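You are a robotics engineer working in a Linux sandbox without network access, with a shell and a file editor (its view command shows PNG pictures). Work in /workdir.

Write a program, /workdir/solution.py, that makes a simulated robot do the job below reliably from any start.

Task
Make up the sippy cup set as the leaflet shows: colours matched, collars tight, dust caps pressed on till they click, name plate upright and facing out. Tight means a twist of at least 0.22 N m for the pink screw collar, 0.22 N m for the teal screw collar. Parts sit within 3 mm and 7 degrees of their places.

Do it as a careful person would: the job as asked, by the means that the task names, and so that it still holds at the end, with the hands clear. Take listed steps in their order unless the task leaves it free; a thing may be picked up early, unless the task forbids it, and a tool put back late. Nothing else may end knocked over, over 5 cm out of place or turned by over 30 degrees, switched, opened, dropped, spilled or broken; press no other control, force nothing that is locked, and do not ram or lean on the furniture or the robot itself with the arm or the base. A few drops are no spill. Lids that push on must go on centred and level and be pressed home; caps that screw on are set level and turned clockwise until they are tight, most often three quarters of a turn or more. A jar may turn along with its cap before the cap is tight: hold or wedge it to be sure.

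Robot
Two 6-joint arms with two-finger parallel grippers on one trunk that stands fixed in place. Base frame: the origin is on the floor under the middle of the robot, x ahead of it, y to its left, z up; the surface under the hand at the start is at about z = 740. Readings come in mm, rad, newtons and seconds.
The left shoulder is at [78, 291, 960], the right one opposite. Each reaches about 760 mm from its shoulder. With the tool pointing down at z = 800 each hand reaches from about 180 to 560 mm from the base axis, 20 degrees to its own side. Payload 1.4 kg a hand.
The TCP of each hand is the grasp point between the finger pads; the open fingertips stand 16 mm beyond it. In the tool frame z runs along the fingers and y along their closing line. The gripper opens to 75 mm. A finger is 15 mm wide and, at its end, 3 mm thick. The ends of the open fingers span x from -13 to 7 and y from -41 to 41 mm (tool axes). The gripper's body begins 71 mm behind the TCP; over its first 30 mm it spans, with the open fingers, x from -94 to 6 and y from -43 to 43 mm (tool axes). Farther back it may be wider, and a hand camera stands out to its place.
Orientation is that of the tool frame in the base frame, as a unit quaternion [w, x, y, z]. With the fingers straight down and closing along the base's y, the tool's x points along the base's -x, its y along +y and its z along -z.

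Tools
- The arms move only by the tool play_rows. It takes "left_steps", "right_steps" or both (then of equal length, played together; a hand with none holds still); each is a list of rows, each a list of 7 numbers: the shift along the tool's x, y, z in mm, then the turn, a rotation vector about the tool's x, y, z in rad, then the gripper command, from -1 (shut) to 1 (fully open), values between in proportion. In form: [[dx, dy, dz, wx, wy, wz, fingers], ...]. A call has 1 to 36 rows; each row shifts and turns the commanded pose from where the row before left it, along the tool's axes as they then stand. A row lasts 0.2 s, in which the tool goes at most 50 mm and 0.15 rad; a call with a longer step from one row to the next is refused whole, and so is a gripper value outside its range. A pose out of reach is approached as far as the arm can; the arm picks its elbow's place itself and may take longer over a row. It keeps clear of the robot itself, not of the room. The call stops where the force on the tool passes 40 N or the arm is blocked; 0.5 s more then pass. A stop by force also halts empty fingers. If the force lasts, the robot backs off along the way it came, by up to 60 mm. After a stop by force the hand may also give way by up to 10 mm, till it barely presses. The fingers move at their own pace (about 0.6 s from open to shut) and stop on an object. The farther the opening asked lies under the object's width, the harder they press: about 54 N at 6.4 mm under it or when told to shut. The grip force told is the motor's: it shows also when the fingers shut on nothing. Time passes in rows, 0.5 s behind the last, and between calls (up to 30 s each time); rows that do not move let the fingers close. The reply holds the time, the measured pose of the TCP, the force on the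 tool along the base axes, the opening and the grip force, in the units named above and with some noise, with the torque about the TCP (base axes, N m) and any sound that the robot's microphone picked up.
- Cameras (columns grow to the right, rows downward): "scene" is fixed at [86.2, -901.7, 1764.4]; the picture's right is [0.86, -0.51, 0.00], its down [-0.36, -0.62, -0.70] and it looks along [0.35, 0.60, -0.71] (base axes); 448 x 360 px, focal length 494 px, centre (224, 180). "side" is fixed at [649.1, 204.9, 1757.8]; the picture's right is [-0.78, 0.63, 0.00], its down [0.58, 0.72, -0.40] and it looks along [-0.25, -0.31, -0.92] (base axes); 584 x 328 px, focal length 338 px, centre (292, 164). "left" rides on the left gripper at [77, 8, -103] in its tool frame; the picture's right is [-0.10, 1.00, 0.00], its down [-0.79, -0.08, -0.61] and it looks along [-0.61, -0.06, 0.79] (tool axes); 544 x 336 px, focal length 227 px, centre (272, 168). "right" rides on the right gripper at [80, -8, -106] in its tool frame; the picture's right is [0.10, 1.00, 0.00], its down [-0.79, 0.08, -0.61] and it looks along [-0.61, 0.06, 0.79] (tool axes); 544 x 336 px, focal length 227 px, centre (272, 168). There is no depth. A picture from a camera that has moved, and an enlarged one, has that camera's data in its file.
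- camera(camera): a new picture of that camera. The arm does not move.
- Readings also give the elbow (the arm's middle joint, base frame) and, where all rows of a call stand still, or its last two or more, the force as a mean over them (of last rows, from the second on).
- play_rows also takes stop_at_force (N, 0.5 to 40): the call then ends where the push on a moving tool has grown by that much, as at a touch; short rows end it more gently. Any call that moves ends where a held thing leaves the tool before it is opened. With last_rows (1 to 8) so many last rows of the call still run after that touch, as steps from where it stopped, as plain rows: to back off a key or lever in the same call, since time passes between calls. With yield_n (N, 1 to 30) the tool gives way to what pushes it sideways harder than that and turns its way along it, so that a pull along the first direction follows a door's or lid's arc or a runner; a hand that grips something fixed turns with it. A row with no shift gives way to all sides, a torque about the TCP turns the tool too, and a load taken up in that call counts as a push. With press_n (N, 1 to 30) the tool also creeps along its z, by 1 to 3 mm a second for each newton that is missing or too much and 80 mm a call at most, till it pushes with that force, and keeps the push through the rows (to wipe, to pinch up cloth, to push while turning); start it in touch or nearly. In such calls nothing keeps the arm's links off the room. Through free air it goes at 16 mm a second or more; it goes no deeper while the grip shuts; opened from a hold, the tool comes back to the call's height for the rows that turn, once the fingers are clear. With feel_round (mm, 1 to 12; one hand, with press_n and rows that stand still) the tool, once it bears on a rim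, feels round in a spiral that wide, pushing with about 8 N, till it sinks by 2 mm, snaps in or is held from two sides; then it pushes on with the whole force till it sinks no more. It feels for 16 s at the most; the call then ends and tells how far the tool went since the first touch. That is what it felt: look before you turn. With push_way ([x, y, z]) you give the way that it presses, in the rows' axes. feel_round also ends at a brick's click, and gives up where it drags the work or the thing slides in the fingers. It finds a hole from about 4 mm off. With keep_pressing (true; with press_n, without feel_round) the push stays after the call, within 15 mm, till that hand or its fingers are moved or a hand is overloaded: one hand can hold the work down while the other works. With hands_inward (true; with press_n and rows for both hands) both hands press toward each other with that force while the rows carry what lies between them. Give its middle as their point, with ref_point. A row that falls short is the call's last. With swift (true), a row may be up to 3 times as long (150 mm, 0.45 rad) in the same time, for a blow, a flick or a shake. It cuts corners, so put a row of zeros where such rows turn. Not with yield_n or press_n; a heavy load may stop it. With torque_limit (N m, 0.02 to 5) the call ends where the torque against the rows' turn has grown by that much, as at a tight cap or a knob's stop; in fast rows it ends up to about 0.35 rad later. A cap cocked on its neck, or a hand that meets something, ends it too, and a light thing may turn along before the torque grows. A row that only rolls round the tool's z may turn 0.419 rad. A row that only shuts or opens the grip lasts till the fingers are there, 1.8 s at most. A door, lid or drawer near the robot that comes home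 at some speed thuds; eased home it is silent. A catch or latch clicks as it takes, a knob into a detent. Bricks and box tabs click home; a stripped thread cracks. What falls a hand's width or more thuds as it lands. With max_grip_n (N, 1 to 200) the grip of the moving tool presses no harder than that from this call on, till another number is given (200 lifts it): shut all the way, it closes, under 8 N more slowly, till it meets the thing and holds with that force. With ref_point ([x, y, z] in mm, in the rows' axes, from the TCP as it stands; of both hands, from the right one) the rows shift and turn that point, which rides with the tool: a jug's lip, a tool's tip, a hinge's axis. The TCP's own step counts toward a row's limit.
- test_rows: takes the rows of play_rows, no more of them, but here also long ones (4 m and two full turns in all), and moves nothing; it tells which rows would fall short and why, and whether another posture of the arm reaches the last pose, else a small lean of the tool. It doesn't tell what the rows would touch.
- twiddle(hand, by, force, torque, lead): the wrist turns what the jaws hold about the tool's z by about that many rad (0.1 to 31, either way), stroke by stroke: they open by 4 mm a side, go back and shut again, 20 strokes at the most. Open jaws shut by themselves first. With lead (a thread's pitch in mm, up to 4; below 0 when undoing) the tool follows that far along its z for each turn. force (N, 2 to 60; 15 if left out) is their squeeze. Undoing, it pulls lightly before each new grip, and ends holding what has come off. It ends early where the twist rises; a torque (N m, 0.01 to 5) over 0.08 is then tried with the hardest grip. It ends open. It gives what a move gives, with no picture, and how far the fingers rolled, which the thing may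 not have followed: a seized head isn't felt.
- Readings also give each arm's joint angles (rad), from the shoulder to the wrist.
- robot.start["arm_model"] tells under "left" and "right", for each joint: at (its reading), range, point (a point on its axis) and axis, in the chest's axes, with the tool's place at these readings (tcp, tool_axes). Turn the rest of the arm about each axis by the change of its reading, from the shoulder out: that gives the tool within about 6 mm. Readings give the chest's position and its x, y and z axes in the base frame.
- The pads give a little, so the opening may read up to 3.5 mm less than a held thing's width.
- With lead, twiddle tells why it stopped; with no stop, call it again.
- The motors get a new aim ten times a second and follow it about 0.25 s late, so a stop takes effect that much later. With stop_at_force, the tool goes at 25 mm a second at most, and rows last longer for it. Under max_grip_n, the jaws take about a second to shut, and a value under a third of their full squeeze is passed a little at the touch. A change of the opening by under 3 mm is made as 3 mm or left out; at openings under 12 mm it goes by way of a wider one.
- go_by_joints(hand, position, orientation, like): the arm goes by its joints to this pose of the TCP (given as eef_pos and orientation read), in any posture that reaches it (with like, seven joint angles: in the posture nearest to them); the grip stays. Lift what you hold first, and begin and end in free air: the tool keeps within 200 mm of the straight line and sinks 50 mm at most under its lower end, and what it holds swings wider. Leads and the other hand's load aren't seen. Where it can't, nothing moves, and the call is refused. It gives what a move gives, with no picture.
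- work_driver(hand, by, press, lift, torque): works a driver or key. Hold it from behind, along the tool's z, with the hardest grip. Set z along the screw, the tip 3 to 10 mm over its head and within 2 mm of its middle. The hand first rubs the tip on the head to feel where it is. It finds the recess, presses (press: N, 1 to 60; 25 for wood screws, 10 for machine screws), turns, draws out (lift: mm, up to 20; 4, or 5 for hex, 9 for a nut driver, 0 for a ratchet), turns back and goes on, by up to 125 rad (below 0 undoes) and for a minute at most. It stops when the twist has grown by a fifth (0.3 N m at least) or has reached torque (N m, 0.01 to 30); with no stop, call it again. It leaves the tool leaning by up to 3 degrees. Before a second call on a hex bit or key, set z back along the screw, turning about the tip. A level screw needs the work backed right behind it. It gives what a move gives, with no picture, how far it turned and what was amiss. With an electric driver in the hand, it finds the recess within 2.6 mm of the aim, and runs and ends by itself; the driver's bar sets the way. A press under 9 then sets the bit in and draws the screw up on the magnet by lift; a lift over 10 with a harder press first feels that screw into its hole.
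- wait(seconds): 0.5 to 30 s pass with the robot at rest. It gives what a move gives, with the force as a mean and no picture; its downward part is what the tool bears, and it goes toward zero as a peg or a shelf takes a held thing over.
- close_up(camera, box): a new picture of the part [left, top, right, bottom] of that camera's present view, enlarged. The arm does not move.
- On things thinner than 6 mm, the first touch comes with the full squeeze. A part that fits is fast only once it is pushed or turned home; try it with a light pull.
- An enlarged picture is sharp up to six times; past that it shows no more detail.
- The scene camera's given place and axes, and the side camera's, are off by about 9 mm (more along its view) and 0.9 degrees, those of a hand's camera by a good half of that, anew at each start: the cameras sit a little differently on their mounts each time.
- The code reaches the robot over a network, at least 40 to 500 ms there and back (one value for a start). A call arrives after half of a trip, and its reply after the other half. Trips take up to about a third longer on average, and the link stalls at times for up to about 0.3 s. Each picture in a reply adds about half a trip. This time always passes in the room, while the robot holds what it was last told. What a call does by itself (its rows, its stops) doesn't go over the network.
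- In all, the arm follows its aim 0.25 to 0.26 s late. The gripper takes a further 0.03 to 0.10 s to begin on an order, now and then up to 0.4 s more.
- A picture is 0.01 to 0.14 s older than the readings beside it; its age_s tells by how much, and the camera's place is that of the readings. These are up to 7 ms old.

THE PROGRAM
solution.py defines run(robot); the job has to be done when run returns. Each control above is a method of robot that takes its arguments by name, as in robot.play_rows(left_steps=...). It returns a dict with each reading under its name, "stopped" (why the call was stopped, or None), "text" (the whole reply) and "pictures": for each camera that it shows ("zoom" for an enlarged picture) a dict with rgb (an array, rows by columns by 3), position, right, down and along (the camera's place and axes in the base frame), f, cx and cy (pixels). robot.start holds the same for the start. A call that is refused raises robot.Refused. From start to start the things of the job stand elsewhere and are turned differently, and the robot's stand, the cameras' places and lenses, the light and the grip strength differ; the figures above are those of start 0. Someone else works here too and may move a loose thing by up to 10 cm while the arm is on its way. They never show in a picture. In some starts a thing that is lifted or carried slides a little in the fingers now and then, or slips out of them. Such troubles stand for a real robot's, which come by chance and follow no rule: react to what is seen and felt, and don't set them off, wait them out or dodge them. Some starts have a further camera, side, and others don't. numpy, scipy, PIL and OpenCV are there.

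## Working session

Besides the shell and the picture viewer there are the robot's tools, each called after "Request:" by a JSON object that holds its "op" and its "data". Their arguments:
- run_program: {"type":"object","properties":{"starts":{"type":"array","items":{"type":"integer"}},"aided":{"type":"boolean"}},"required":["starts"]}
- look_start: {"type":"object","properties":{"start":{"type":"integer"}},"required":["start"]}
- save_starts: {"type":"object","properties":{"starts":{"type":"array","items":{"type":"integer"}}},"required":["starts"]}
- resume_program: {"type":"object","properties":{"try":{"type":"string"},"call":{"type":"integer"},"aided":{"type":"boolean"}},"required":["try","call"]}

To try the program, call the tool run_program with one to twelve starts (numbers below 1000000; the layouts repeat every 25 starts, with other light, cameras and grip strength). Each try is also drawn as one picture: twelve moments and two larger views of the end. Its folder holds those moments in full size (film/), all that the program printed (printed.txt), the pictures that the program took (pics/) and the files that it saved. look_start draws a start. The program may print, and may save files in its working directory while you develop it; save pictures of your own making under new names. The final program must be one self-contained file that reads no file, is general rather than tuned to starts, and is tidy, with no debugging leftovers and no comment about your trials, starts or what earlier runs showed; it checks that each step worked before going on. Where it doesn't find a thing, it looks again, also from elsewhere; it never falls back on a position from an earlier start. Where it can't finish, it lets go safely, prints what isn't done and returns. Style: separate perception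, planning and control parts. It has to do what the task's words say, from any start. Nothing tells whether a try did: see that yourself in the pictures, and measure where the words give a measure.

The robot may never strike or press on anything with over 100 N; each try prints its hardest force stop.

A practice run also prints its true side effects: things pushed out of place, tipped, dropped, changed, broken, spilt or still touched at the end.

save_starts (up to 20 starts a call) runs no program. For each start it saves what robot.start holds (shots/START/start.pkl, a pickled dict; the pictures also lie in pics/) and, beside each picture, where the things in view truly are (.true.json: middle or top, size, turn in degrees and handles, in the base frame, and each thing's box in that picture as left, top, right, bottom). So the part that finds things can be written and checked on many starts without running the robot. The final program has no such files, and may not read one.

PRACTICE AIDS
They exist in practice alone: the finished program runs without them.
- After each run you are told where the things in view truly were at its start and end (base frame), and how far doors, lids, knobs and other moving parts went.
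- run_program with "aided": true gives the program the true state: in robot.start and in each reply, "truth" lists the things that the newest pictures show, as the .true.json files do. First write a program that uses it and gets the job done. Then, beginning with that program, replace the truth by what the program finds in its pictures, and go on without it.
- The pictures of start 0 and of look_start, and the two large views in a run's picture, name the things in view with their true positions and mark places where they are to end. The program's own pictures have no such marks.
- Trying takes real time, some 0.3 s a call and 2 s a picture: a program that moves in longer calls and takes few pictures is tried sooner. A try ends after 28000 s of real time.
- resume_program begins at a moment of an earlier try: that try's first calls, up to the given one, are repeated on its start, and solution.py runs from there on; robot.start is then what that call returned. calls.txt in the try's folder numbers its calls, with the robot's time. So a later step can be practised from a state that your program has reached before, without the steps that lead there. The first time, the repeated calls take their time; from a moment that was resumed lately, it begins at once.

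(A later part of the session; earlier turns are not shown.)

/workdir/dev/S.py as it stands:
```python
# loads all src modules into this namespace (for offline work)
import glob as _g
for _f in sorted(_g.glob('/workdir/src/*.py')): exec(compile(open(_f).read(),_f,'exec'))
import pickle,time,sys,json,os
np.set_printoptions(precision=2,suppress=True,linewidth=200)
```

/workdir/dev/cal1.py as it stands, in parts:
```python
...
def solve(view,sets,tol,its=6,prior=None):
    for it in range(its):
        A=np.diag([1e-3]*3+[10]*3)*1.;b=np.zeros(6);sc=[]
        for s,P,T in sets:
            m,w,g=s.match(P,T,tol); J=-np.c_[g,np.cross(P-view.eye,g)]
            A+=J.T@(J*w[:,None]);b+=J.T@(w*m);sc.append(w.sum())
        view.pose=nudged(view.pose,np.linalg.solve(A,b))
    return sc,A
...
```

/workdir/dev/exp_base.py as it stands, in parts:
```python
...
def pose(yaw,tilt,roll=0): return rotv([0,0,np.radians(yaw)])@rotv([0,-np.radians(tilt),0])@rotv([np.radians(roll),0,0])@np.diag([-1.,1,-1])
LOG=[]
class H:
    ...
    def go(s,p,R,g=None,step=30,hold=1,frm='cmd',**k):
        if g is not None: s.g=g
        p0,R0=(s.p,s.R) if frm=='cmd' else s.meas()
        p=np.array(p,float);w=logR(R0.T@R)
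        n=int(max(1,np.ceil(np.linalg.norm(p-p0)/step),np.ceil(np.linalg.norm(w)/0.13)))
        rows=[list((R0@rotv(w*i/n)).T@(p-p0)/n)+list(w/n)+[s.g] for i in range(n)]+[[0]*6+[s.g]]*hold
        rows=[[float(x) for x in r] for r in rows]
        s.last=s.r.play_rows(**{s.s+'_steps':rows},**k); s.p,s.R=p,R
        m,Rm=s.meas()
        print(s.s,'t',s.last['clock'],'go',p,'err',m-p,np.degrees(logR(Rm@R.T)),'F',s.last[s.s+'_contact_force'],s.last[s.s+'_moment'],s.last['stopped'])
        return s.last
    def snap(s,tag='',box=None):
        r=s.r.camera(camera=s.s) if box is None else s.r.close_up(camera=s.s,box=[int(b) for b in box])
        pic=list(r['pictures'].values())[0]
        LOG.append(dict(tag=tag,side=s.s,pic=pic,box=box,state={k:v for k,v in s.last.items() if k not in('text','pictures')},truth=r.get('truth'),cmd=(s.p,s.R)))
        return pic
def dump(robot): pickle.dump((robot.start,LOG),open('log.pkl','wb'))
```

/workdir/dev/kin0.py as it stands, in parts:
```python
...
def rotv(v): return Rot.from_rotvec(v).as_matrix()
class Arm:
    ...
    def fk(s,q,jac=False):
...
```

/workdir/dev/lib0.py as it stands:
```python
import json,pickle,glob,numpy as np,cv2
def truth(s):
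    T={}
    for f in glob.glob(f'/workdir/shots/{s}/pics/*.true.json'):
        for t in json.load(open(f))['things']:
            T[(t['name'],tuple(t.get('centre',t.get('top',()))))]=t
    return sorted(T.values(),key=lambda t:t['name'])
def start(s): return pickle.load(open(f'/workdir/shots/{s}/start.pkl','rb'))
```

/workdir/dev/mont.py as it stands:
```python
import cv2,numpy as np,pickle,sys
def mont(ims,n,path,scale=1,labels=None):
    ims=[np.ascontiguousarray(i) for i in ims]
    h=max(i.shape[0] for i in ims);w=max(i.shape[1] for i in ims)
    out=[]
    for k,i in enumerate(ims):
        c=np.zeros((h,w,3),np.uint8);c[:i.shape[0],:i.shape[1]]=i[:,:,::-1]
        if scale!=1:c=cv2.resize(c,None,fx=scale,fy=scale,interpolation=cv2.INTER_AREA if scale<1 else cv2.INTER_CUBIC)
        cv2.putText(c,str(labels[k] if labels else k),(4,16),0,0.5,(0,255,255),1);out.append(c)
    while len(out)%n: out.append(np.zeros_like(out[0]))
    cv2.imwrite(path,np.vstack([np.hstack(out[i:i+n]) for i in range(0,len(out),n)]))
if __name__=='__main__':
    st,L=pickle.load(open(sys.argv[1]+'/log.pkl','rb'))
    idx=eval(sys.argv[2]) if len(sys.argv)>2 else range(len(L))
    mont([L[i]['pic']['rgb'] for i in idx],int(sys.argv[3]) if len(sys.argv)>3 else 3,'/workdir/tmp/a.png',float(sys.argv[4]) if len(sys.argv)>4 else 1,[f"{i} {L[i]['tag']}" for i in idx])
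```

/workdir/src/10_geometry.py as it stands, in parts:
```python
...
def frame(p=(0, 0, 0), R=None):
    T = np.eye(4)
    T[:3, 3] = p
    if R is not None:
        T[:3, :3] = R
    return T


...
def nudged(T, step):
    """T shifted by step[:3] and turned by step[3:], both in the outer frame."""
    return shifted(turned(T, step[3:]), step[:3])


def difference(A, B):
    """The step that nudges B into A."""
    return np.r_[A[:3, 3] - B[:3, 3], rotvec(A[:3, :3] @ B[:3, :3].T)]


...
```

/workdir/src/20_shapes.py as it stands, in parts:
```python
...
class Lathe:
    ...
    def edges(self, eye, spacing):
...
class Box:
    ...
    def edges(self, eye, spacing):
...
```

View /workdir/tmp/a.png

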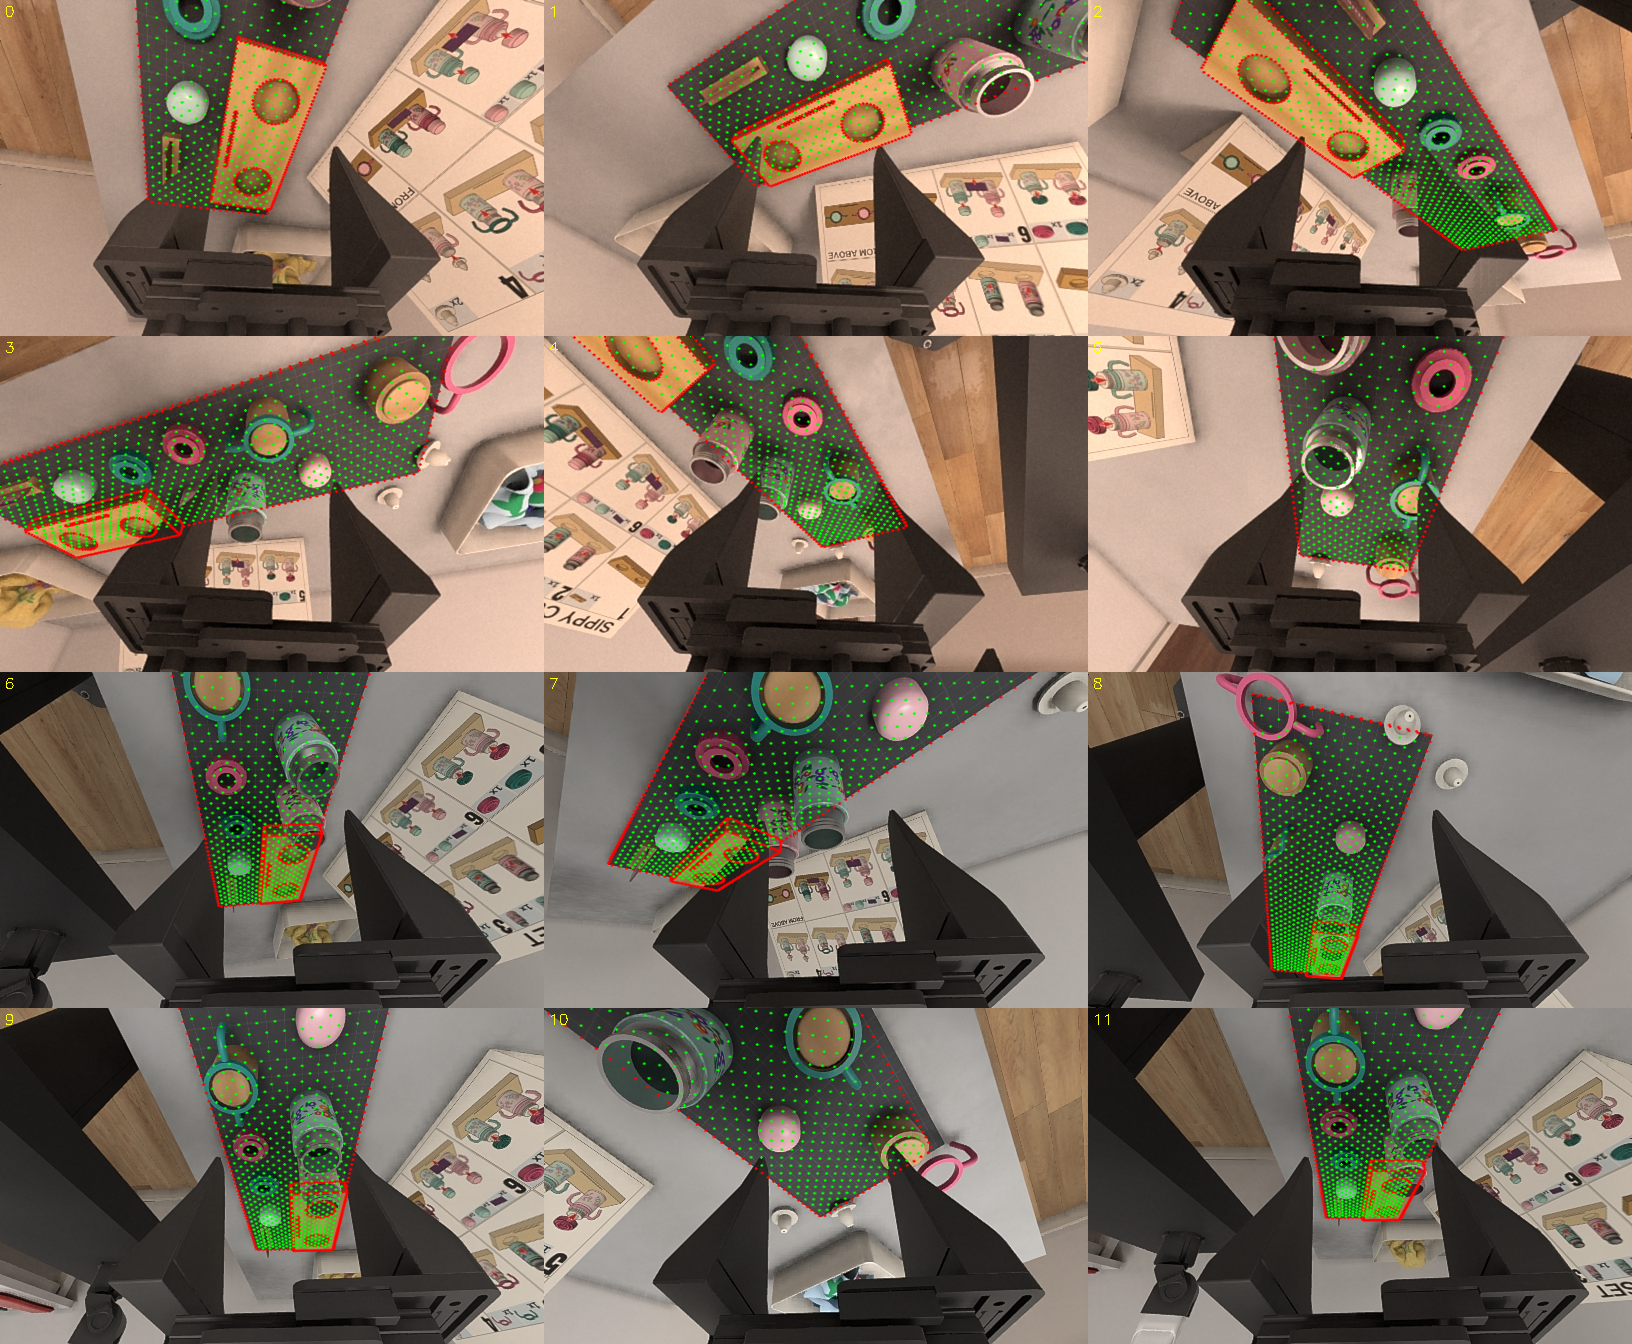

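```bash
cd /workdir/dev; cat > cal2.py <<'E'
exec(open('/workdir/dev/S.py').read())
from scipy.optimize import least_squares
from kin0 import Arm,J
res=pickle.load(open('/workdir/tmp/cal.pkl','rb'))
def quat(q): return Rotation.from_quat([q[1],q[2],q[3],q[0]]).as_matrix()
for (run,side),(st,out) in res.items():
    A=Arm(st['arm_model'][side]);D=[]
    for o in out:
        s=o['state'];q=np.array(s[side+'_joint angles'])[J];T=frame(s[side+'_eef_pos'],quat(s[side+'_orientation']))
        p,R,Jm=A.fk(q,True)
        com=p+R@[-44,0,-130]
        Jc=Jm[:3]+np.cross(Jm[3:].T,com-p).T
        tau=-Jc[2]/100
        D.append(dict(q=q,T=T,tau=tau,Jm=Jm,fk=difference(frame(p,R),T),mount=inv(T)@o['read'],**o))
    if run.endswith('t0'): print('fk-vs-read',np.abs([d['fk'] for d in D]).max(0),'mount',np.mean([d['mount'][:3,3] for d in D],0),np.std([d['mount'][:3,3] for d in D],0))
    D=[d for d in D if d['sc'][1]/d['n'][1]>0.07]
    def r(x,mode):
        e=[]
        for d in D:
            dq=x[:6]+(x[12:18]*d['tau'] if mode>0 else 0)+(x[18:24]*np.tanh(d['tau']*20) if mode>1 else 0)
            T=nudged(d['T'],d['Jm']@dq*DEG)
            C=T@nudged(d['mount'],x[6:12]*[1,1,1,DEG,DEG,DEG])
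            e.append(difference(d['true'],C)*[1,1,1,57.3,57.3,57.3])
        return np.array(e)
    for mode in (0,1,2):
        f=lambda x:np.r_[(r(x,mode)*[1,1,1,4,4,4]).ravel(),x*np.r_[[.3]*6,[.1]*3,[.5]*3,[.3]*12]]
        x=least_squares(f,np.zeros(24),loss='cauchy').x
        e=r(x,mode)
        print(run[-3:],side,len(D),'m',mode,'mad',1.5*np.median(abs(e),0),'dq',x[:6],'mount',x[6:12]);
        if mode: print('           c',x[12:18],'b',x[18:24])
E
python3 cal2.py
```

```text
fk-vs-read [0.68 0.63 0.77 0.   0.   0.  ] mount [  79.01   -7.51 -105.12] [0.52 0.82 0.26]
rt0 right 29 m 0 mad [1.53 2.58 1.81 0.36 0.36 0.17] dq [ 0.06  1.19 -0.68  1.1   1.16  1.06] mount [-4.36 -5.52  3.89  0.04 -0.57  0.64]
rt0 right 29 m 1 mad [1.59 2.27 0.92 0.33 0.25 0.17] dq [ 0.03  1.88 -4.82  0.75  1.21  1.03] mount [-4.43 -5.15  1.94 -0.02 -0.52  0.65]
           c [ 0.   -0.17  1.75 -2.19 -1.14  0.  ] b [0. 0. 0. 0. 0. 0.]
rt0 right 29 m 2 mad [1.48 2.25 0.91 0.33 0.3  0.17] dq [ 0.03  0.94 -2.43  0.76  1.2   1.03] mount [-4.45 -5.15  1.97 -0.02 -0.52  0.65]
           c [ 0.   -0.17  1.76 -2.34 -1.12  0.  ] b [-0.    0.94 -2.43  0.04  0.01  0.02]
fk-vs-read [0.56 0.62 0.51 0.   0.   0.  ] mount [  76.98    8.26 -103.98] [0.56 0.28 0.21]
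rt0 left 22 m 0 mad [2.58 0.94 1.48 0.12 0.4  0.13] dq [ 0.26  1.08 -0.81  1.84  2.08 -0.01] mount [  9.09   0.49 -14.97   0.36  -0.2    0.34]
rt0 left 22 m 1 mad [3.07 0.96 1.38 0.11 0.49 0.11] dq [ 0.29  1.31 -2.23  1.93  2.07  0.01] mount [  9.66   0.21 -14.08   0.32  -0.17   0.33]
           c [ 0.   -0.05  0.43  0.69 -0.2   0.01] b [0. 0. 0. 0. 0. 0.]
rt0 left 22 m 2 mad [3.57 1.02 1.21 0.09 0.48 0.09] dq [ 0.28  0.65 -1.32  1.81  2.04  0.08] mount [  9.65   0.19 -13.69   0.24  -0.23   0.4 ]
           c [-0.   -0.05  0.57  0.05 -0.13  0.01] b [ 0.    0.65 -1.32  0.4   0.02  0.18]
rt7 right 29 m 0 mad [16.18  0.48  1.19  0.19  0.23  0.19] dq [ 0.21  0.47 -0.31  2.74 -0.32 -3.14] mount [-3.37  0.6  -1.63 -0.33  0.28 -0.06]
rt7 right 29 m 1 mad [2.95 5.17 0.86 0.17 0.3  0.18] dq [-0.37  4.41 -7.55  2.53 -0.41 -3.8 ] mount [-2.85  1.03 -6.94 -0.36  0.25  0.05]
           c [ 0.   -0.44  2.   -2.04  1.    0.  ] b [0. 0. 0. 0. 0. 0.]
rt7 right 29 m 2 mad [3.02 5.23 0.79 0.13 0.24 0.18] dq [-0.38  2.2  -1.98  2.51 -0.41 -3.8 ] mount [-2.84  1.01 -7.03 -0.36  0.24  0.04]
           c [-0.   -0.44  2.02 -2.38 -0.31  0.  ] b [-0.    2.21 -5.61  0.1   0.16  0.01]
rt7 left 26 m 0 mad [ 2.18 11.05  2.93  0.31  0.53  0.21] dq [-0.76  2.95 -0.81  1.89  0.82 -1.42] mount [  3.32   6.19 -10.98   0.88  -0.26   0.07]
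rt7 left 26 m 1 mad [ 2.68 10.55  2.12  0.25  0.42  0.23] dq [-0.75  4.22 -4.13  2.43  0.85 -1.38] mount [ 3.42  6.42 -9.74  0.9  -0.31  0.08]
           c [ 0.   -0.31  1.07 -0.25 -0.42 -0.01] b [0. 0. 0. 0. 0. 0.]
rt7 left 26 m 2 mad [ 2.7  10.48  2.06  0.18  0.47  0.21] dq [-0.77  2.09 -2.35  2.62  0.84 -1.43] mount [ 3.33  6.32 -9.16  0.89 -0.32  0.06]
           c [ 0.   -0.3   1.24 -0.11 -4.1  -0.01] b [ 0.    2.08 -2.35 -0.08  0.43 -0.18]
t10 right 29 m 0 mad [1.5  2.19 1.22 0.29 0.23 0.18] dq [-0.54  1.23 -0.88  0.87 -1.2  -0.23] mount [-7.35  0.48  0.89  0.22  0.27  0.4 ]
t10 right 29 m 1 mad [1.41 1.97 1.03 0.28 0.24 0.17] dq [-0.56  1.29 -5.75  0.86 -1.16 -0.36] mount [-7.43  1.05  0.48  0.18  0.32  0.5 ]
           c [-0.    0.    1.91 -1.76 -1.08  0.02] b [0. 0. 0. 0. 0. 0.]
t10 right 29 m 2 mad [1.43 2.02 1.01 0.29 0.25 0.17] dq [-0.56  0.63 -2.87  0.86 -1.16 -0.37] mount [-7.42  1.06  0.49  0.18  0.33  0.52]
           c [-0.    0.01  1.91 -1.92 -0.48  0.02] b [ 0.    0.63 -2.87  0.05 -0.07  0.36]
t10 left 23 m 0 mad [1.43 0.52 2.4  0.24 0.49 0.21] dq [-0.53  0.73  0.36  0.05 -0.04  2.83] mount [-3.76 -1.31  4.75  0.57  0.28 -0.8 ]
t10 left 23 m 1 mad [1.66 0.65 2.4  0.13 0.24 0.19] dq [-0.52 -0.09  0.68  0.09  0.03  2.69] mount [-3.69 -1.54  6.44  0.65  0.27 -0.97]
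           c [-0.    0.21 -0.27  2.19  0.31  0.01] b [0. 0. 0. 0. 0. 0.]
t10 left 23 m 2 mad [1.37 0.82 2.01 0.12 0.26 0.18] dq [-0.53 -0.02  0.33 -0.08 -0.03  2.61] mount [-3.74 -1.6   6.15  0.57  0.25 -1.04]
           c [ 0.    0.2  -0.25  1.62  0.45  0.01] b [-0.   -0.02  0.33  0.29 -0.02  0.25]
t13 right 30 m 0 mad [2.23 1.39 1.26 0.43 0.42 0.15] dq [-0.41 -0.62  1.85 -2.67 -0.83  0.61] mount [  1.38  -1.21 -10.47  -0.06  -0.36   0.44]
t13 right 30 m 1 mad [2.28 1.49 1.15 0.28 0.36 0.15] dq [-0.45 -2.19 -0.95 -2.32 -0.87  0.49] mount [ 1.37 -0.7  -9.44 -0.04 -0.26  0.52]
           c [ 0.    0.43  1.   -1.   -0.46 -0.03] b [0. 0. 0. 0. 0. 0.]
t13 right 30 m 2 mad [2.37 1.48 1.12 0.23 0.33 0.16] dq [-0.46 -1.12 -0.6  -2.26 -0.89  0.5 ] mount [ 1.39 -0.69 -9.21 -0.03 -0.26  0.51]
           c [-0.    0.45  1.07 -1.23 -1.89 -0.02] b [ 0.   -1.12 -0.6   0.07  0.2  -0.5 ]
t13 left 30 m 0 mad [2.39 0.98 1.55 0.27 0.37 0.21] dq [ 0.64 -0.3   1.05 -1.56  1.67  1.2 ] mount [-0.82 -5.04  2.67  0.85 -0.47  0.12]
t13 left 30 m 1 mad [2.35 0.91 1.3  0.19 0.23 0.23] dq [ 0.65 -1.62  1.37 -1.46  1.68  1.52] mount [-0.6  -4.24  4.26  0.85 -0.48  0.42]
           c [ 0.    0.32 -0.21  1.19  0.56  0.04] b [0. 0. 0. 0. 0. 0.]
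t13 left 30 m 2 mad [2.38 0.89 1.26 0.18 0.25 0.24] dq [ 0.65 -0.81  0.79 -1.4   1.68  1.53] mount [-0.61 -4.22  4.28  0.84 -0.5   0.43]
           c [ 0.    0.32 -0.29  1.38  0.27  0.03] b [-0.   -0.81  0.79 -0.09  0.05  0.73]
```

```bash
cd /workdir/dev; cat > cal3.py <<'E'
exec(open('/workdir/dev/S.py').read())
from scipy.optimize import least_squares
from kin0 import Arm,J
res=pickle.load(open('/workdir/tmp/cal.pkl','rb'))
def quat(q): return Rotation.from_quat([q[1],q[2],q[3],q[0]]).as_matrix()
for (run,side),(st,out) in res.items():
    if side=='left' or run[-2:] not in('t0','10','13'): continue
    A=Arm(st['arm_model'][side]);D=[];prev=None
    for o in out:
        s=o['state'];q=np.array(s[side+'_joint angles'])[J];T=frame(s[side+'_eef_pos'],quat(s[side+'_orientation']))
        p,R,Jm=A.fk(q,True)
        com=p+R@[-44,0,-130]
        Jc=Jm[:3]+np.cross(Jm[3:].T,com-p).T
        tau=-Jc[2]/100
        fr=Jm.T@np.r_[s[side+'_contact_force'],1000*np.array(s[side+'_moment'])]/1000
        D.append(dict(q=q,T=T,tau=tau,Jm=Jm,fr=fr,dq=q-prev if prev is not None else q*0,mount=inv(T)@o['read'],**o));prev=q
    D=[d for d in D if d['sc'][1]/d['n'][1]>0.07]
    def r(x):
        e=[]
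        for d in D:
            dq=x[:6]+x[12:18]*(d['tau']-[0,3.5,2.8,0,0,0])+x[18:24]*np.tanh(d['dq']*20)+x[24:30]*np.tanh(d['tau']*10)*[0,0,0,1,1,1]
            T=nudged(d['T'],d['Jm']@dq*DEG)
            C=T@nudged(d['mount'],x[6:12]*[1,1,1,DEG,DEG,DEG])
            e.append(difference(d['true'],C))
        return np.array(e)
    def wr(x): return np.concatenate([np.linalg.cholesky(np.linalg.inv(np.linalg.inv(d['A'])*.3+np.diag([.5]*3+[1e-6]*3))).T@e for d,e in zip(D,r(x))])
    f=lambda x:np.r_[wr(x),x*np.r_[[.3]*6,[.1]*3,[.5]*3,[.3]*18]]
    x=least_squares(f,np.zeros(30),loss='cauchy',f_scale=2).x
    e=r(x)
    print(run[-3:],'mad',1.5*np.median(abs(e),0)*[1,1,1,57,57,57],'\n off',x[:6],'mount',x[6:12],'\n c',x[12:18],'dir',x[18:24],'sg',x[27:])
    if run[-2:]=='10':
      for d,ee in zip(D,e):
        print(np.linalg.solve(d['Jm'],ee+np.r_[np.cross(ee[3:],d['T'][:3,3]-d['true'][:3,3]),0,0,0])/DEG,'|',''.join('+' if a>0 else '-' for a in d['dq']),d['tau'][1:5],d['q'],np.sqrt(np.diag(np.linalg.inv(d['A']))[:3]).max().round(1))
E
python3 cal3.py
```

```text
rt0 mad [1.14 2.7  1.12 0.23 0.35 0.13] 
 off [-0.02  1.36 -0.18  0.87  1.19  1.64] mount [-4.54 -6.16  2.39 -0.09 -0.47 -0.03] 
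 c [ 0.   -0.13  1.66 -2.37 -1.17  0.  ] dir [ 0.04 -0.    0.01 -0.02 -0.   -0.06] sg [ 0.14 -0.02  0.03]
t10 mad [1.48 2.02 1.13 0.17 0.28 0.18] 
 off [-0.58  1.29 -0.44  0.78 -1.19 -1.27] mount [-7.55  2.57  0.18  0.11  0.36  1.42] 
 c [-0.    0.04  1.54 -1.81 -2.33  0.07] dir [-0.03 -0.    0.02 -0.07 -0.03 -0.08] sg [0.07 0.1  0.69]
[ 0.15  1.15 -1.89  1.29 -0.13  0.  ] | ------ [3.86 2.6  0.08 0.  ] [0.07 0.5  1.35 1.23 1.56 1.45] 1.1
[-0.05  0.84 -1.22  0.59 -0.08  0.17] | -+-++- [ 3.73  2.45 -0.07 -0.03] [0.07 0.51 1.26 1.43 1.65 0.63] 1.1
[ 0.5   0.14 -0.16 -0.01  0.04  0.33] | --+--- [3.1  2.64 0.18 0.03] [-0.01  0.17  1.86  0.94  1.5  -0.75] 0.7
[-0.18 -0.42  0.97 -0.29  0.33 -0.21] | ++-+++ [ 4.22  2.61  0.1  -0.05] [0.87 0.65 1.09 1.31 1.72 1.22] 0.7
[ 0.34 -1.03  1.78 -1.16  0.61 -0.04] | --+--- [ 3.14  2.72  0.2  -0.01] [ 0.69  0.16  1.69  1.11  1.59 -0.25] 1.3
[-0.17 -0.42  0.6  -0.15  0.33 -0.06] | ++-++- [ 4.52  2.6   0.08 -0.02] [ 0.69  0.81  0.94  1.32  1.62 -0.9 ] 1.8
[ 0.12  1.36 -2.27  1.48 -0.06  0.13] | --+--+ [4.03 2.57 0.05 0.  ] [0.09 0.59 1.2  1.31 1.57 1.47] 1.1
[-0.37  0.48 -0.59  0.28 -0.41 -0.14] | +-+++- [ 3.22  2.48 -0.04 -0.08] [0.09 0.29 1.58 1.31 1.78 1.08] 1.1
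[-0.19  0.02  0.11 -0.11  0.03 -0.11] | +++--- [ 3.23  2.45  0.01 -0.01] [ 0.34  0.3   1.77  1.07  1.61 -0.37] 0.8
[ 0.27 -0.2   0.33 -0.29 -0.32  0.33] | --+-+- [ 3.05  2.52  0.07 -0.03] [-0.14  0.2   1.84  1.04  1.65 -0.73] 0.8
[ 0.2  -0.1   0.03 -0.06 -0.03 -0.05] | +-+--+ [ 3.02  2.88  0.37 -0.01] [0.25 0.05 1.87 0.87 1.59 0.13] 0.6
[-0.11 -0.04 -0.16  0.19 -0.05 -0.23] | ++-++- [ 3.97  2.69  0.2  -0.03] [0.34 0.51 1.46 0.99 1.66 0.07] 0.6
[ 0.11 -0.66  1.15 -0.55  0.55 -0.29] | +---++ [ 4.06  2.88  0.36 -0.04] [0.9  0.46 1.44 0.9  1.7  0.63] 0.8
[-0.04  0.01  0.24 -0.08  0.26 -0.55] | --+--- [ 3.04  2.94  0.54 -0.03] [0.72 0.04 2.09 0.49 1.66 0.32] 0.7
[ 0.05  0.29 -0.33  0.22  0.09  0.21] | -+-+-+ [3.1  2.58 0.06 0.02] [0.09 0.2  1.63 1.26 1.52 0.85] 1.3
[ 0.02 -0.87  1.23 -0.79  0.22 -0.01] | +-+-+- [ 2.67  2.66  0.14 -0.04] [0.42 0.01 1.81 1.21 1.69 0.68] 0.9
[ 0.01 -0.28  0.56 -0.13  0.5  -0.46] | ++---- [ 3.87  2.83  0.39 -0.03] [0.82 0.4  1.66 0.72 1.66 0.6 ] 0.7
[ 0.29 -0.08  0.22 -0.19 -0.02  0.3 ] | --+++- [ 2.42  2.86  0.37 -0.03] [-0.05 -0.17  2.12  0.85  1.67  0.35] 1.0
[ 0.31 -0.4   0.57 -0.4  -0.22  0.43] | -+-+-- [3.02 2.72 0.2  0.01] [-0.28  0.12  1.7   1.15  1.54 -0.12] 1.0
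[-0.03 -0.12  0.3  -0.2   0.13 -0.03] | ---++- [ 3.52  2.47 -0.05  0.01] [ 0.38  0.41  1.35  1.43  1.55 -1.39] 1.7
[-0.47 -0.41  0.87 -0.68  0.   -0.38] | +-+-++ [ 2.98  2.62  0.16 -0.12] [0.65 0.13 1.9  0.95 1.9  0.84] 0.7
[ 0.05  0.54 -1.09  0.75  0.19  0.07] | -+-+-+ [ 4.19  2.49 -0.02 -0.  ] [0.36 0.7  1.   1.46 1.58 1.44] 1.4
[ 0.21  1.04 -1.52  0.71 -0.1   0.58] | --+--+ [ 3.72  2.43 -0.08 -0.  ] [-0.23  0.51  1.38  1.32  1.58  1.47] 1.4
[ 0.13  0.02  0.01 -0.12  0.06  0.1 ] | +--++- [ 3.65  2.45 -0.07 -0.04] [0.29 0.47 1.28 1.45 1.68 0.6 ] 1.2
[ 0.57  0.36 -0.82  0.37  0.07  0.75] | -++--- [3.89 2.56 0.06 0.12] [-0.26  0.53  1.43  1.13  1.23 -1.54] 0.6
[ 0.18 -0.17  0.18 -0.    0.24  0.17] | +-++++ [3.3  2.55 0.03 0.07] [ 0.28  0.29  1.61  1.22  1.39 -1.51] 1.3
[ 0.54 -1.03  1.8  -0.98  1.    0.12] | ++--++ [ 4.37  2.92  0.4  -0.01] [ 0.84  0.58  1.19  1.    1.6  -0.24] 1.8
[ 0.15 -0.3   0.45 -0.2   0.41  0.17] | --++-+ [3.39 2.59 0.07 0.02] [0.37 0.31 1.53 1.24 1.5  0.65] 1.0
[ 0.33  0.78 -1.4   0.96 -0.26  0.19] | -+-++- [ 3.86  2.61  0.09 -0.02] [-0.04  0.5   1.27  1.3   1.61 -0.98] 1.1
t13 mad [2.18 1.25 1.36 0.19 0.34 0.08] 
 off [-0.37 -0.69  1.05 -1.81 -0.93 -0.19] mount [ 1.81  0.19 -7.12 -0.01 -0.34  1.27] 
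 c [-0.    0.48 -0.   -0.04 -9.82 -0.16] dir [ 0.1  -0.05 -0.01 -0.02  0.04 -0.03] sg [ 0.18  1.48 -1.69]
```

```bash
cd /workdir/dev; cat > cal4.py <<'E'
exec(open('/workdir/dev/S.py').read())
from kin0 import Arm,J,rotv
res=pickle.load(open('/workdir/tmp/cal.pkl','rb'))
def quat(q): return Rotation.from_quat([q[1],q[2],q[3],q[0]]).as_matrix()
def links(A,q):
    R=np.eye(3);t=np.zeros(3);out=[]
    for i in range(6):
        a,p=R@A.a[i],R@A.p[i]+t
        Ri=rotv(A.a[i]*(q[i]-A.q0[i])); t=t+R@(A.p[i]-Ri@A.p[i]); R=R@Ri
        out.append((a,p,R))
    return out
def feats(A,d,use):
    c=d['read'][:3,3];Lk=links(A,d['q']);F={}
    tw=lambda a,p:np.r_[np.cross(a,c-p),a]*DEG
    Jc=[tw(a,p) for a,p,R in Lk];Rc=d['read'][:3,:3]
    F['off']=([j for j in Jc],2)
    F['mount_t']=([np.r_[Rc[:,k],0,0,0] for k in range(3)],6)
    F['mount_r']=([tw(Rc[:,k],c) for k in range(3)],.6)
    F['gain']=([j*(q-m) for j,q,m in zip(Jc,d['q'],[.3,.4,1.5,1.1,1.57,0])],1)
    F['h2']=([j*f(2*q) for j,q in zip(Jc,d['q']) for f in (np.sin,np.cos)],.3)
    F['len']=([np.r_[R[:,k],0,0,0] for a,p,R in Lk[:5] for k in range(3)],2)
    F['tilt']=([tw(R[:,k],p) for a,p,R in Lk[:5] for k in range(3)],.4)
    F['base']=([np.r_[np.eye(3)[k],0,0,0] for k in range(3)]+[tw(np.eye(3)[k],Lk[0][1]) for k in range(2)],1.5)
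    F['tau']=([j*(t-m) for j,t,m in zip(Jc,d['tau'],[0,3.5,2.7,0,0,0])],1)
    F['sg']=([j*np.tanh(t*10) for j,t in zip(Jc[3:],d['tau'][3:])],.3)
    F['dir']=([j*np.tanh(t*20) for j,t in zip(Jc,d['dq'])],.2)
    return np.array([f*F[k][1] for k in use for f in F[k][0]]).T,[(k,F[k][1]) for k in use for f in F[k][0]]
DS={}
for (run,side),(st,out) in res.items():
    A=Arm(st['arm_model'][side]);D=[];prev=None
    for o in out:
        s=o['state'];q=np.array(s[side+'_joint angles'])[J];T=frame(s[side+'_eef_pos'],quat(s[side+'_orientation']))
        p,R,Jm=A.fk(q,True)
        com=p+R@[-44,0,-130]
        Jc=Jm[:3]+np.cross(Jm[3:].T,com-p).T
        D.append(dict(q=q,T=T,tau=-Jc[2]/100,Jm=Jm,dq=q-prev if prev is not None else q*0,**o));prev=q
    DS[run[-2:],side]=(A,[d for d in D if d['sc'][1]/d['n'][1]>0.07])
b=['off','mount_t','mount_r']
def fit(A,D,use):
    F=[feats(A,d,use)[0] for d in D];e=[difference(d['true'],d['read']) for d in D]
    W=[np.linalg.inv(np.linalg.inv(d['A'])*.3+np.diag([.3]*3+[1e-6]*3)) for d in D]
    w=np.ones(len(D))
    for it in range(8):
        Hs=[wi*f.T@Wi@f for f,Wi,wi in zip(F,W,w)];gs=[wi*f.T@Wi@ei for f,Wi,ei,wi in zip(F,W,e,w)]
        H=np.eye(F[0].shape[1])+sum(Hs);x=np.linalg.solve(H,sum(gs))
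        r=np.array([ei-f@x for f,ei in zip(F,e)]);w=np.array([1/(1+ri@Wi@ri/30) for ri,Wi in zip(r,W)])
    loo=np.array([ei-f@np.linalg.solve(H-Hi,sum(gs)-gi) for f,ei,Hi,gi in zip(F,e,Hs,gs)])
    return x,loo
if __name__=='__main__':
  for use in (b,b+['gain'],b+['len'],b+['tilt'],b+['base'],b+['tau'],b+['sg'],b+['dir'],b+['len','base'],b+['len','base','tilt'],b+['len','base','tilt','gain'],b+['len','base','tilt','tau','sg'],b+['len','base','tilt','gain','h2','tau','sg','dir']):
    o=[]
    for k,(A,D) in DS.items():
        x,loo=fit(A,D,use); o.append([np.median(np.linalg.norm(loo[:,:3],axis=1)),np.median(np.linalg.norm(loo[:,3:],axis=1))/DEG])
    o=np.array(o);print(use[3:],o[:,0],o[:,1])
E
python3 cal4.py
```

```text
[] [ 3.76  3.99  4.63 10.93  3.25  3.46  2.61  2.55] [0.38 0.48 0.3  0.66 0.38 0.55 0.45 0.46]
['gain'] [ 3.63  3.81  4.13 11.35  3.3   3.14  2.35  2.27] [0.46 0.56 0.55 0.83 0.43 0.43 0.41 0.4 ]
['len'] [ 3.01  2.86  3.95 12.03  2.46  2.22  2.73  1.87] [0.41 0.4  0.31 0.58 0.4  0.5  0.43 0.42]
['tilt'] [ 3.59  3.94  4.64 10.5   3.21  3.45  2.84  2.39] [0.36 0.47 0.26 0.63 0.35 0.58 0.46 0.43]
['base'] [1.82 2.87 1.57 9.94 1.56 2.14 2.03 2.07] [0.29 0.4  0.25 0.72 0.25 0.42 0.28 0.32]
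['tau'] [ 3.26  4.08  4.8  11.59  2.9   2.73  2.42  2.23] [0.46 0.48 0.41 0.76 0.43 0.45 0.41 0.33]
['sg'] [ 3.77  4.09  5.26 10.23  3.32  3.26  2.62  2.49] [0.45 0.43 0.37 0.74 0.42 0.41 0.47 0.42]
['dir'] [ 3.66  3.99  4.85 10.94  3.17  3.15  2.74  2.3 ] [0.42 0.53 0.33 0.78 0.41 0.5  0.43 0.45]
['len', 'base'] [ 1.77  2.78  1.47 12.99  1.46  2.12  1.68  2.04] [0.28 0.4  0.24 0.52 0.25 0.44 0.27 0.31]
['len', 'base', 'tilt'] [ 1.69  2.6   1.55 12.75  1.7   2.14  2.01  2.03] [0.23 0.39 0.2  0.56 0.24 0.4  0.27 0.34]
['len', 'base', 'tilt', 'gain'] [ 1.84  2.73  1.59 12.83  1.78  2.09  1.92  2.01] [0.26 0.4  0.2  0.67 0.23 0.39 0.28 0.3 ]
['len', 'base', 'tilt', 'tau', 'sg'] [ 2.05  2.62  1.45 13.48  1.84  2.3   2.04  1.81] [0.28 0.35 0.24 0.65 0.26 0.38 0.29 0.27]
['len', 'base', 'tilt', 'gain', 'h2', 'tau', 'sg', 'dir'] [ 1.85  2.49  1.48 13.15  1.76  2.13  1.89  1.84] [0.26 0.37 0.24 0.63 0.24 0.34 0.29 0.27]
```

```bash
cd /workdir
python3 - <<'E'
import pickle,sys,numpy as np,cv2
sys.path.insert(0,'dev')
from mont import mont
st,L=pickle.load(open('runs/009_start13/log.pkl','rb'))
G=[l for l in L if l['tag'].startswith('grip') and l['side']=='right']
print([(l['tag'],l['state']['right_finger_gap']) for l in G])
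f=lambda im:(255*(im/255.)**.6).astype('u1')
mont([f(G[i]['pic']['rgb']) for i in (0,3,5,1,6)],2,'tmp/a.png',1.7)
E
```

```text
[('grip', 74.9), ('gripz', 74.9), ('grip', 55.9), ('grip', 37.9), ('grip', 19.0), ('grip', 0.0), ('gripz', 0.0), ('grip', 74.6), ('gripz', 74.6)]
```

View /workdir/tmp/a.png

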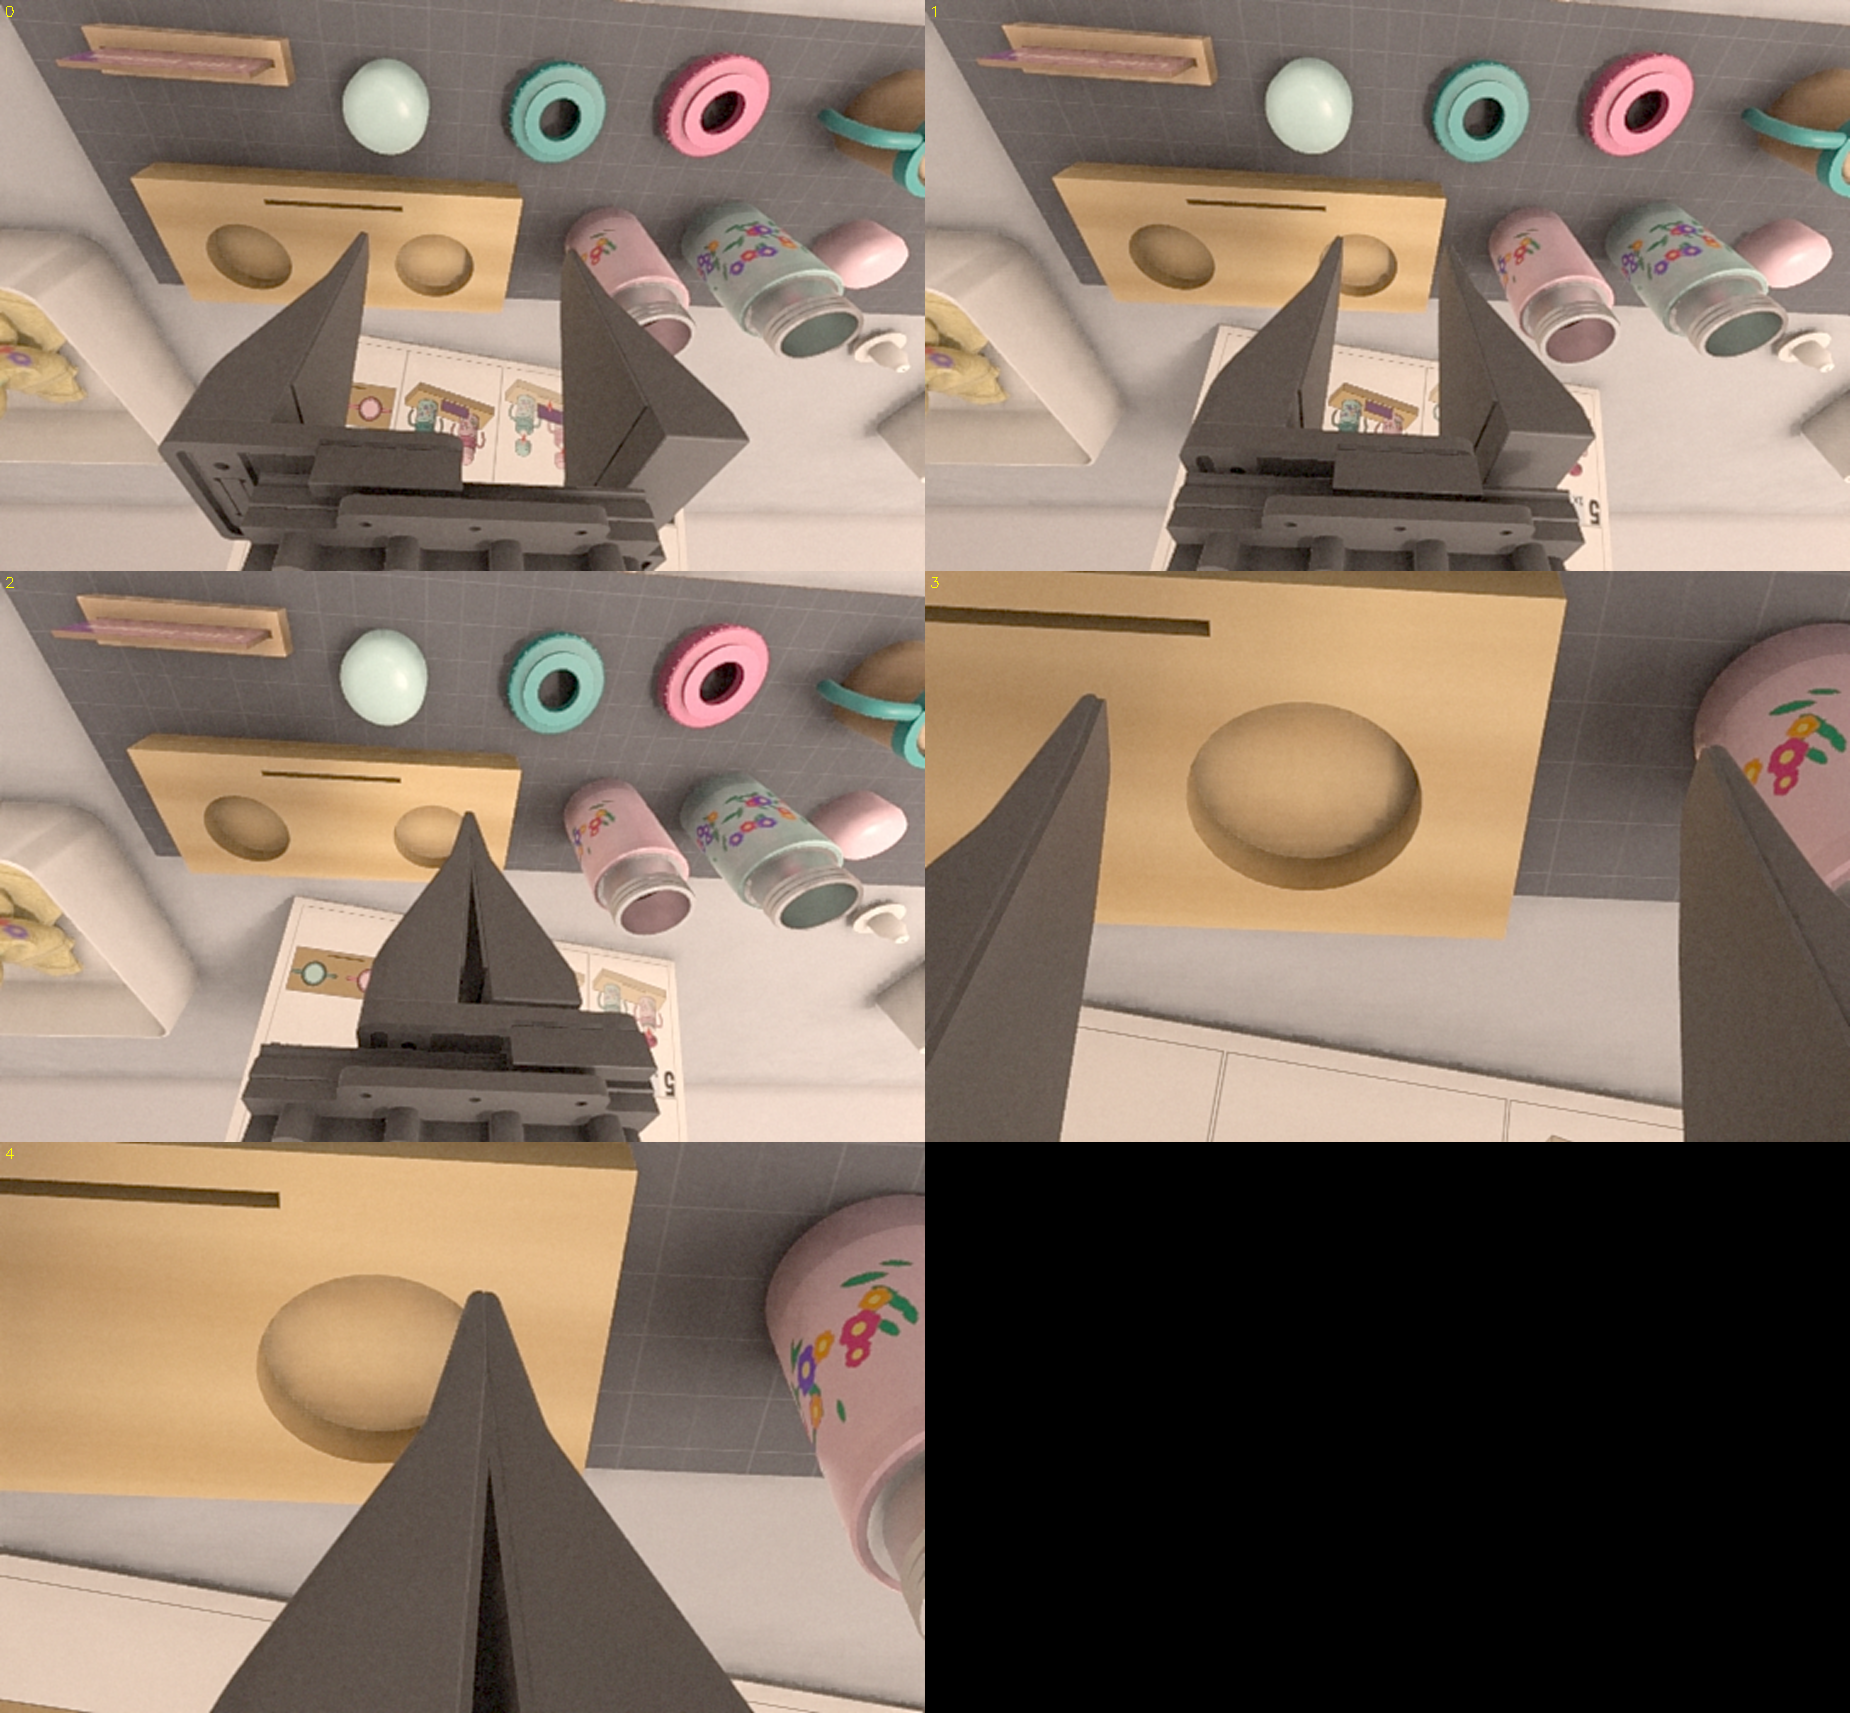

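```bash
cd /workdir; cat dev/exp_base.py | sed 's/^        print(s.s/        0 and print(s.s/' > dev/exp_q.py; cat dev/exp_q.py > solution.py; cat >> solution.py <<'E'
def run(robot):
    L=H(robot,'left');R=H(robot,'right')
    L.go([300,200,950],pose(0,0))
    R.go([400,-130,900],pose(0,0))
    L.go([290,120,930],pose(-66,35),hold=2)
    for yaw,g in ((24,1),(24,-1),(-66,1),(114,1),(-20,1),(70,1)):
        R.go([400,-130,890],pose(yaw,0),g=g,hold=5); L.last=R.last
        L.snap('a'); L.snap('z',[150,100,394,250]); L.snap('zz',[212,110,332,184])
        r=robot.camera(camera='scene');LOG.append(dict(tag='scene',pic=r['pictures']['scene'],state=None))
    dump(robot)
E
```

```text
(no output)
```

Request:
{"op": "run_program", "data": {"starts": [20]}}

```text
start 20: the program ran to its end; ended at 31 s after 33 calls; force stops 0; side effects: none; picture: runs/010_start20/film.png
truly, at the start (base frame, mm): bamboo gift stand middle [536.0, -265.0, 762.0], turned -90.0 degrees; pink sippy cup middle [559.0, -95.0, 804.0], turned 90.0 degrees; pink handle ring middle [409.0, 331.0, 770.0], turned -54.0 degrees; drinking spout middle [571.0, 279.0, 767.0], turned 53.0 degrees; teal sippy cup middle [571.0, 20.0, 804.0], turned 137.0 degrees; teal handle ring middle [423.0, 89.0, 779.0], turned -90.0 degrees; drinking spout middle [587.0, 193.0, 767.0], turned 142.0 degrees; name plate middle [415.0, -335.0, 772.0], turned -90.0 degrees; pink screw collar middle [452.0, -40.0, 759.0], turned -178.0 degrees; pink dust cap middle [510.0, 125.0, 766.0], turned -5.0 degrees; teal screw collar middle [423.0, -120.0, 759.0], turned 90.0 degrees; teal dust cap middle [357.0, -414.0, 762.0], turned 152.0 degrees; wooden block middle [423.0, 89.0, 776.0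], turned -90.0 degrees; wooden block middle [423.0, 237.0, 776.0], turned -90.0 degrees; black kit board middle [485.0, -65.0, 751.0], turned -90.0 degrees
truly, at the end (base frame, mm): bamboo gift stand middle [536.0, -265.0, 762.0], turned -90.0 degrees; pink sippy cup middle [559.0, -95.0, 804.0], turned 90.0 degrees; pink handle ring middle [409.0, 331.0, 770.0], turned -54.0 degrees; drinking spout middle [571.0, 279.0, 767.0], turned 53.0 degrees; teal sippy cup middle [571.0, 20.0, 804.0], turned 137.0 degrees; teal handle ring middle [423.0, 89.0, 779.0], turned -90.0 degrees; drinking spout middle [587.0, 193.0, 767.0], turned 142.0 degrees; name plate middle [415.0, -335.0, 772.0], turned -90.0 degrees; pink screw collar middle [452.0, -40.0, 759.0], turned -178.0 degrees; pink dust cap middle [510.0, 125.0, 766.0], turned -5.0 degrees; teal screw collar middle [423.0, -120.0, 759.0], turned 90.0 degrees; teal dust cap middle [357.0, -414.0, 762.0], turned 152.0 degrees; black kit board middle [485.0, -65.0, 751.0], turned -90.0 degrees; wooden block middle [423.0, 89.0, 776.0], turned -90.0 degrees; wooden block middle [423.0, 237.0, 776.0], turned -90.0 degrees; sippy cup leaflet middle [792.0, -82.0, 873.0], turned -107.0 degrees
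```

```bash
cd /workdir; python3 - <<'E'
import pickle,sys,numpy as np,cv2
sys.path.insert(0,'dev')
from mont import mont
st,L=pickle.load(open('runs/010_start20/log.pkl','rb'))
f=lambda im:(255*(im[::-1,::-1]/255.)**.6).astype('u1')
mont([f(L[i]['pic']['rgb']) for i in (0,1,2,8,9,10,12,13,17)],3,'tmp/a.png',1.15)
E
```

```text
(no output)
```

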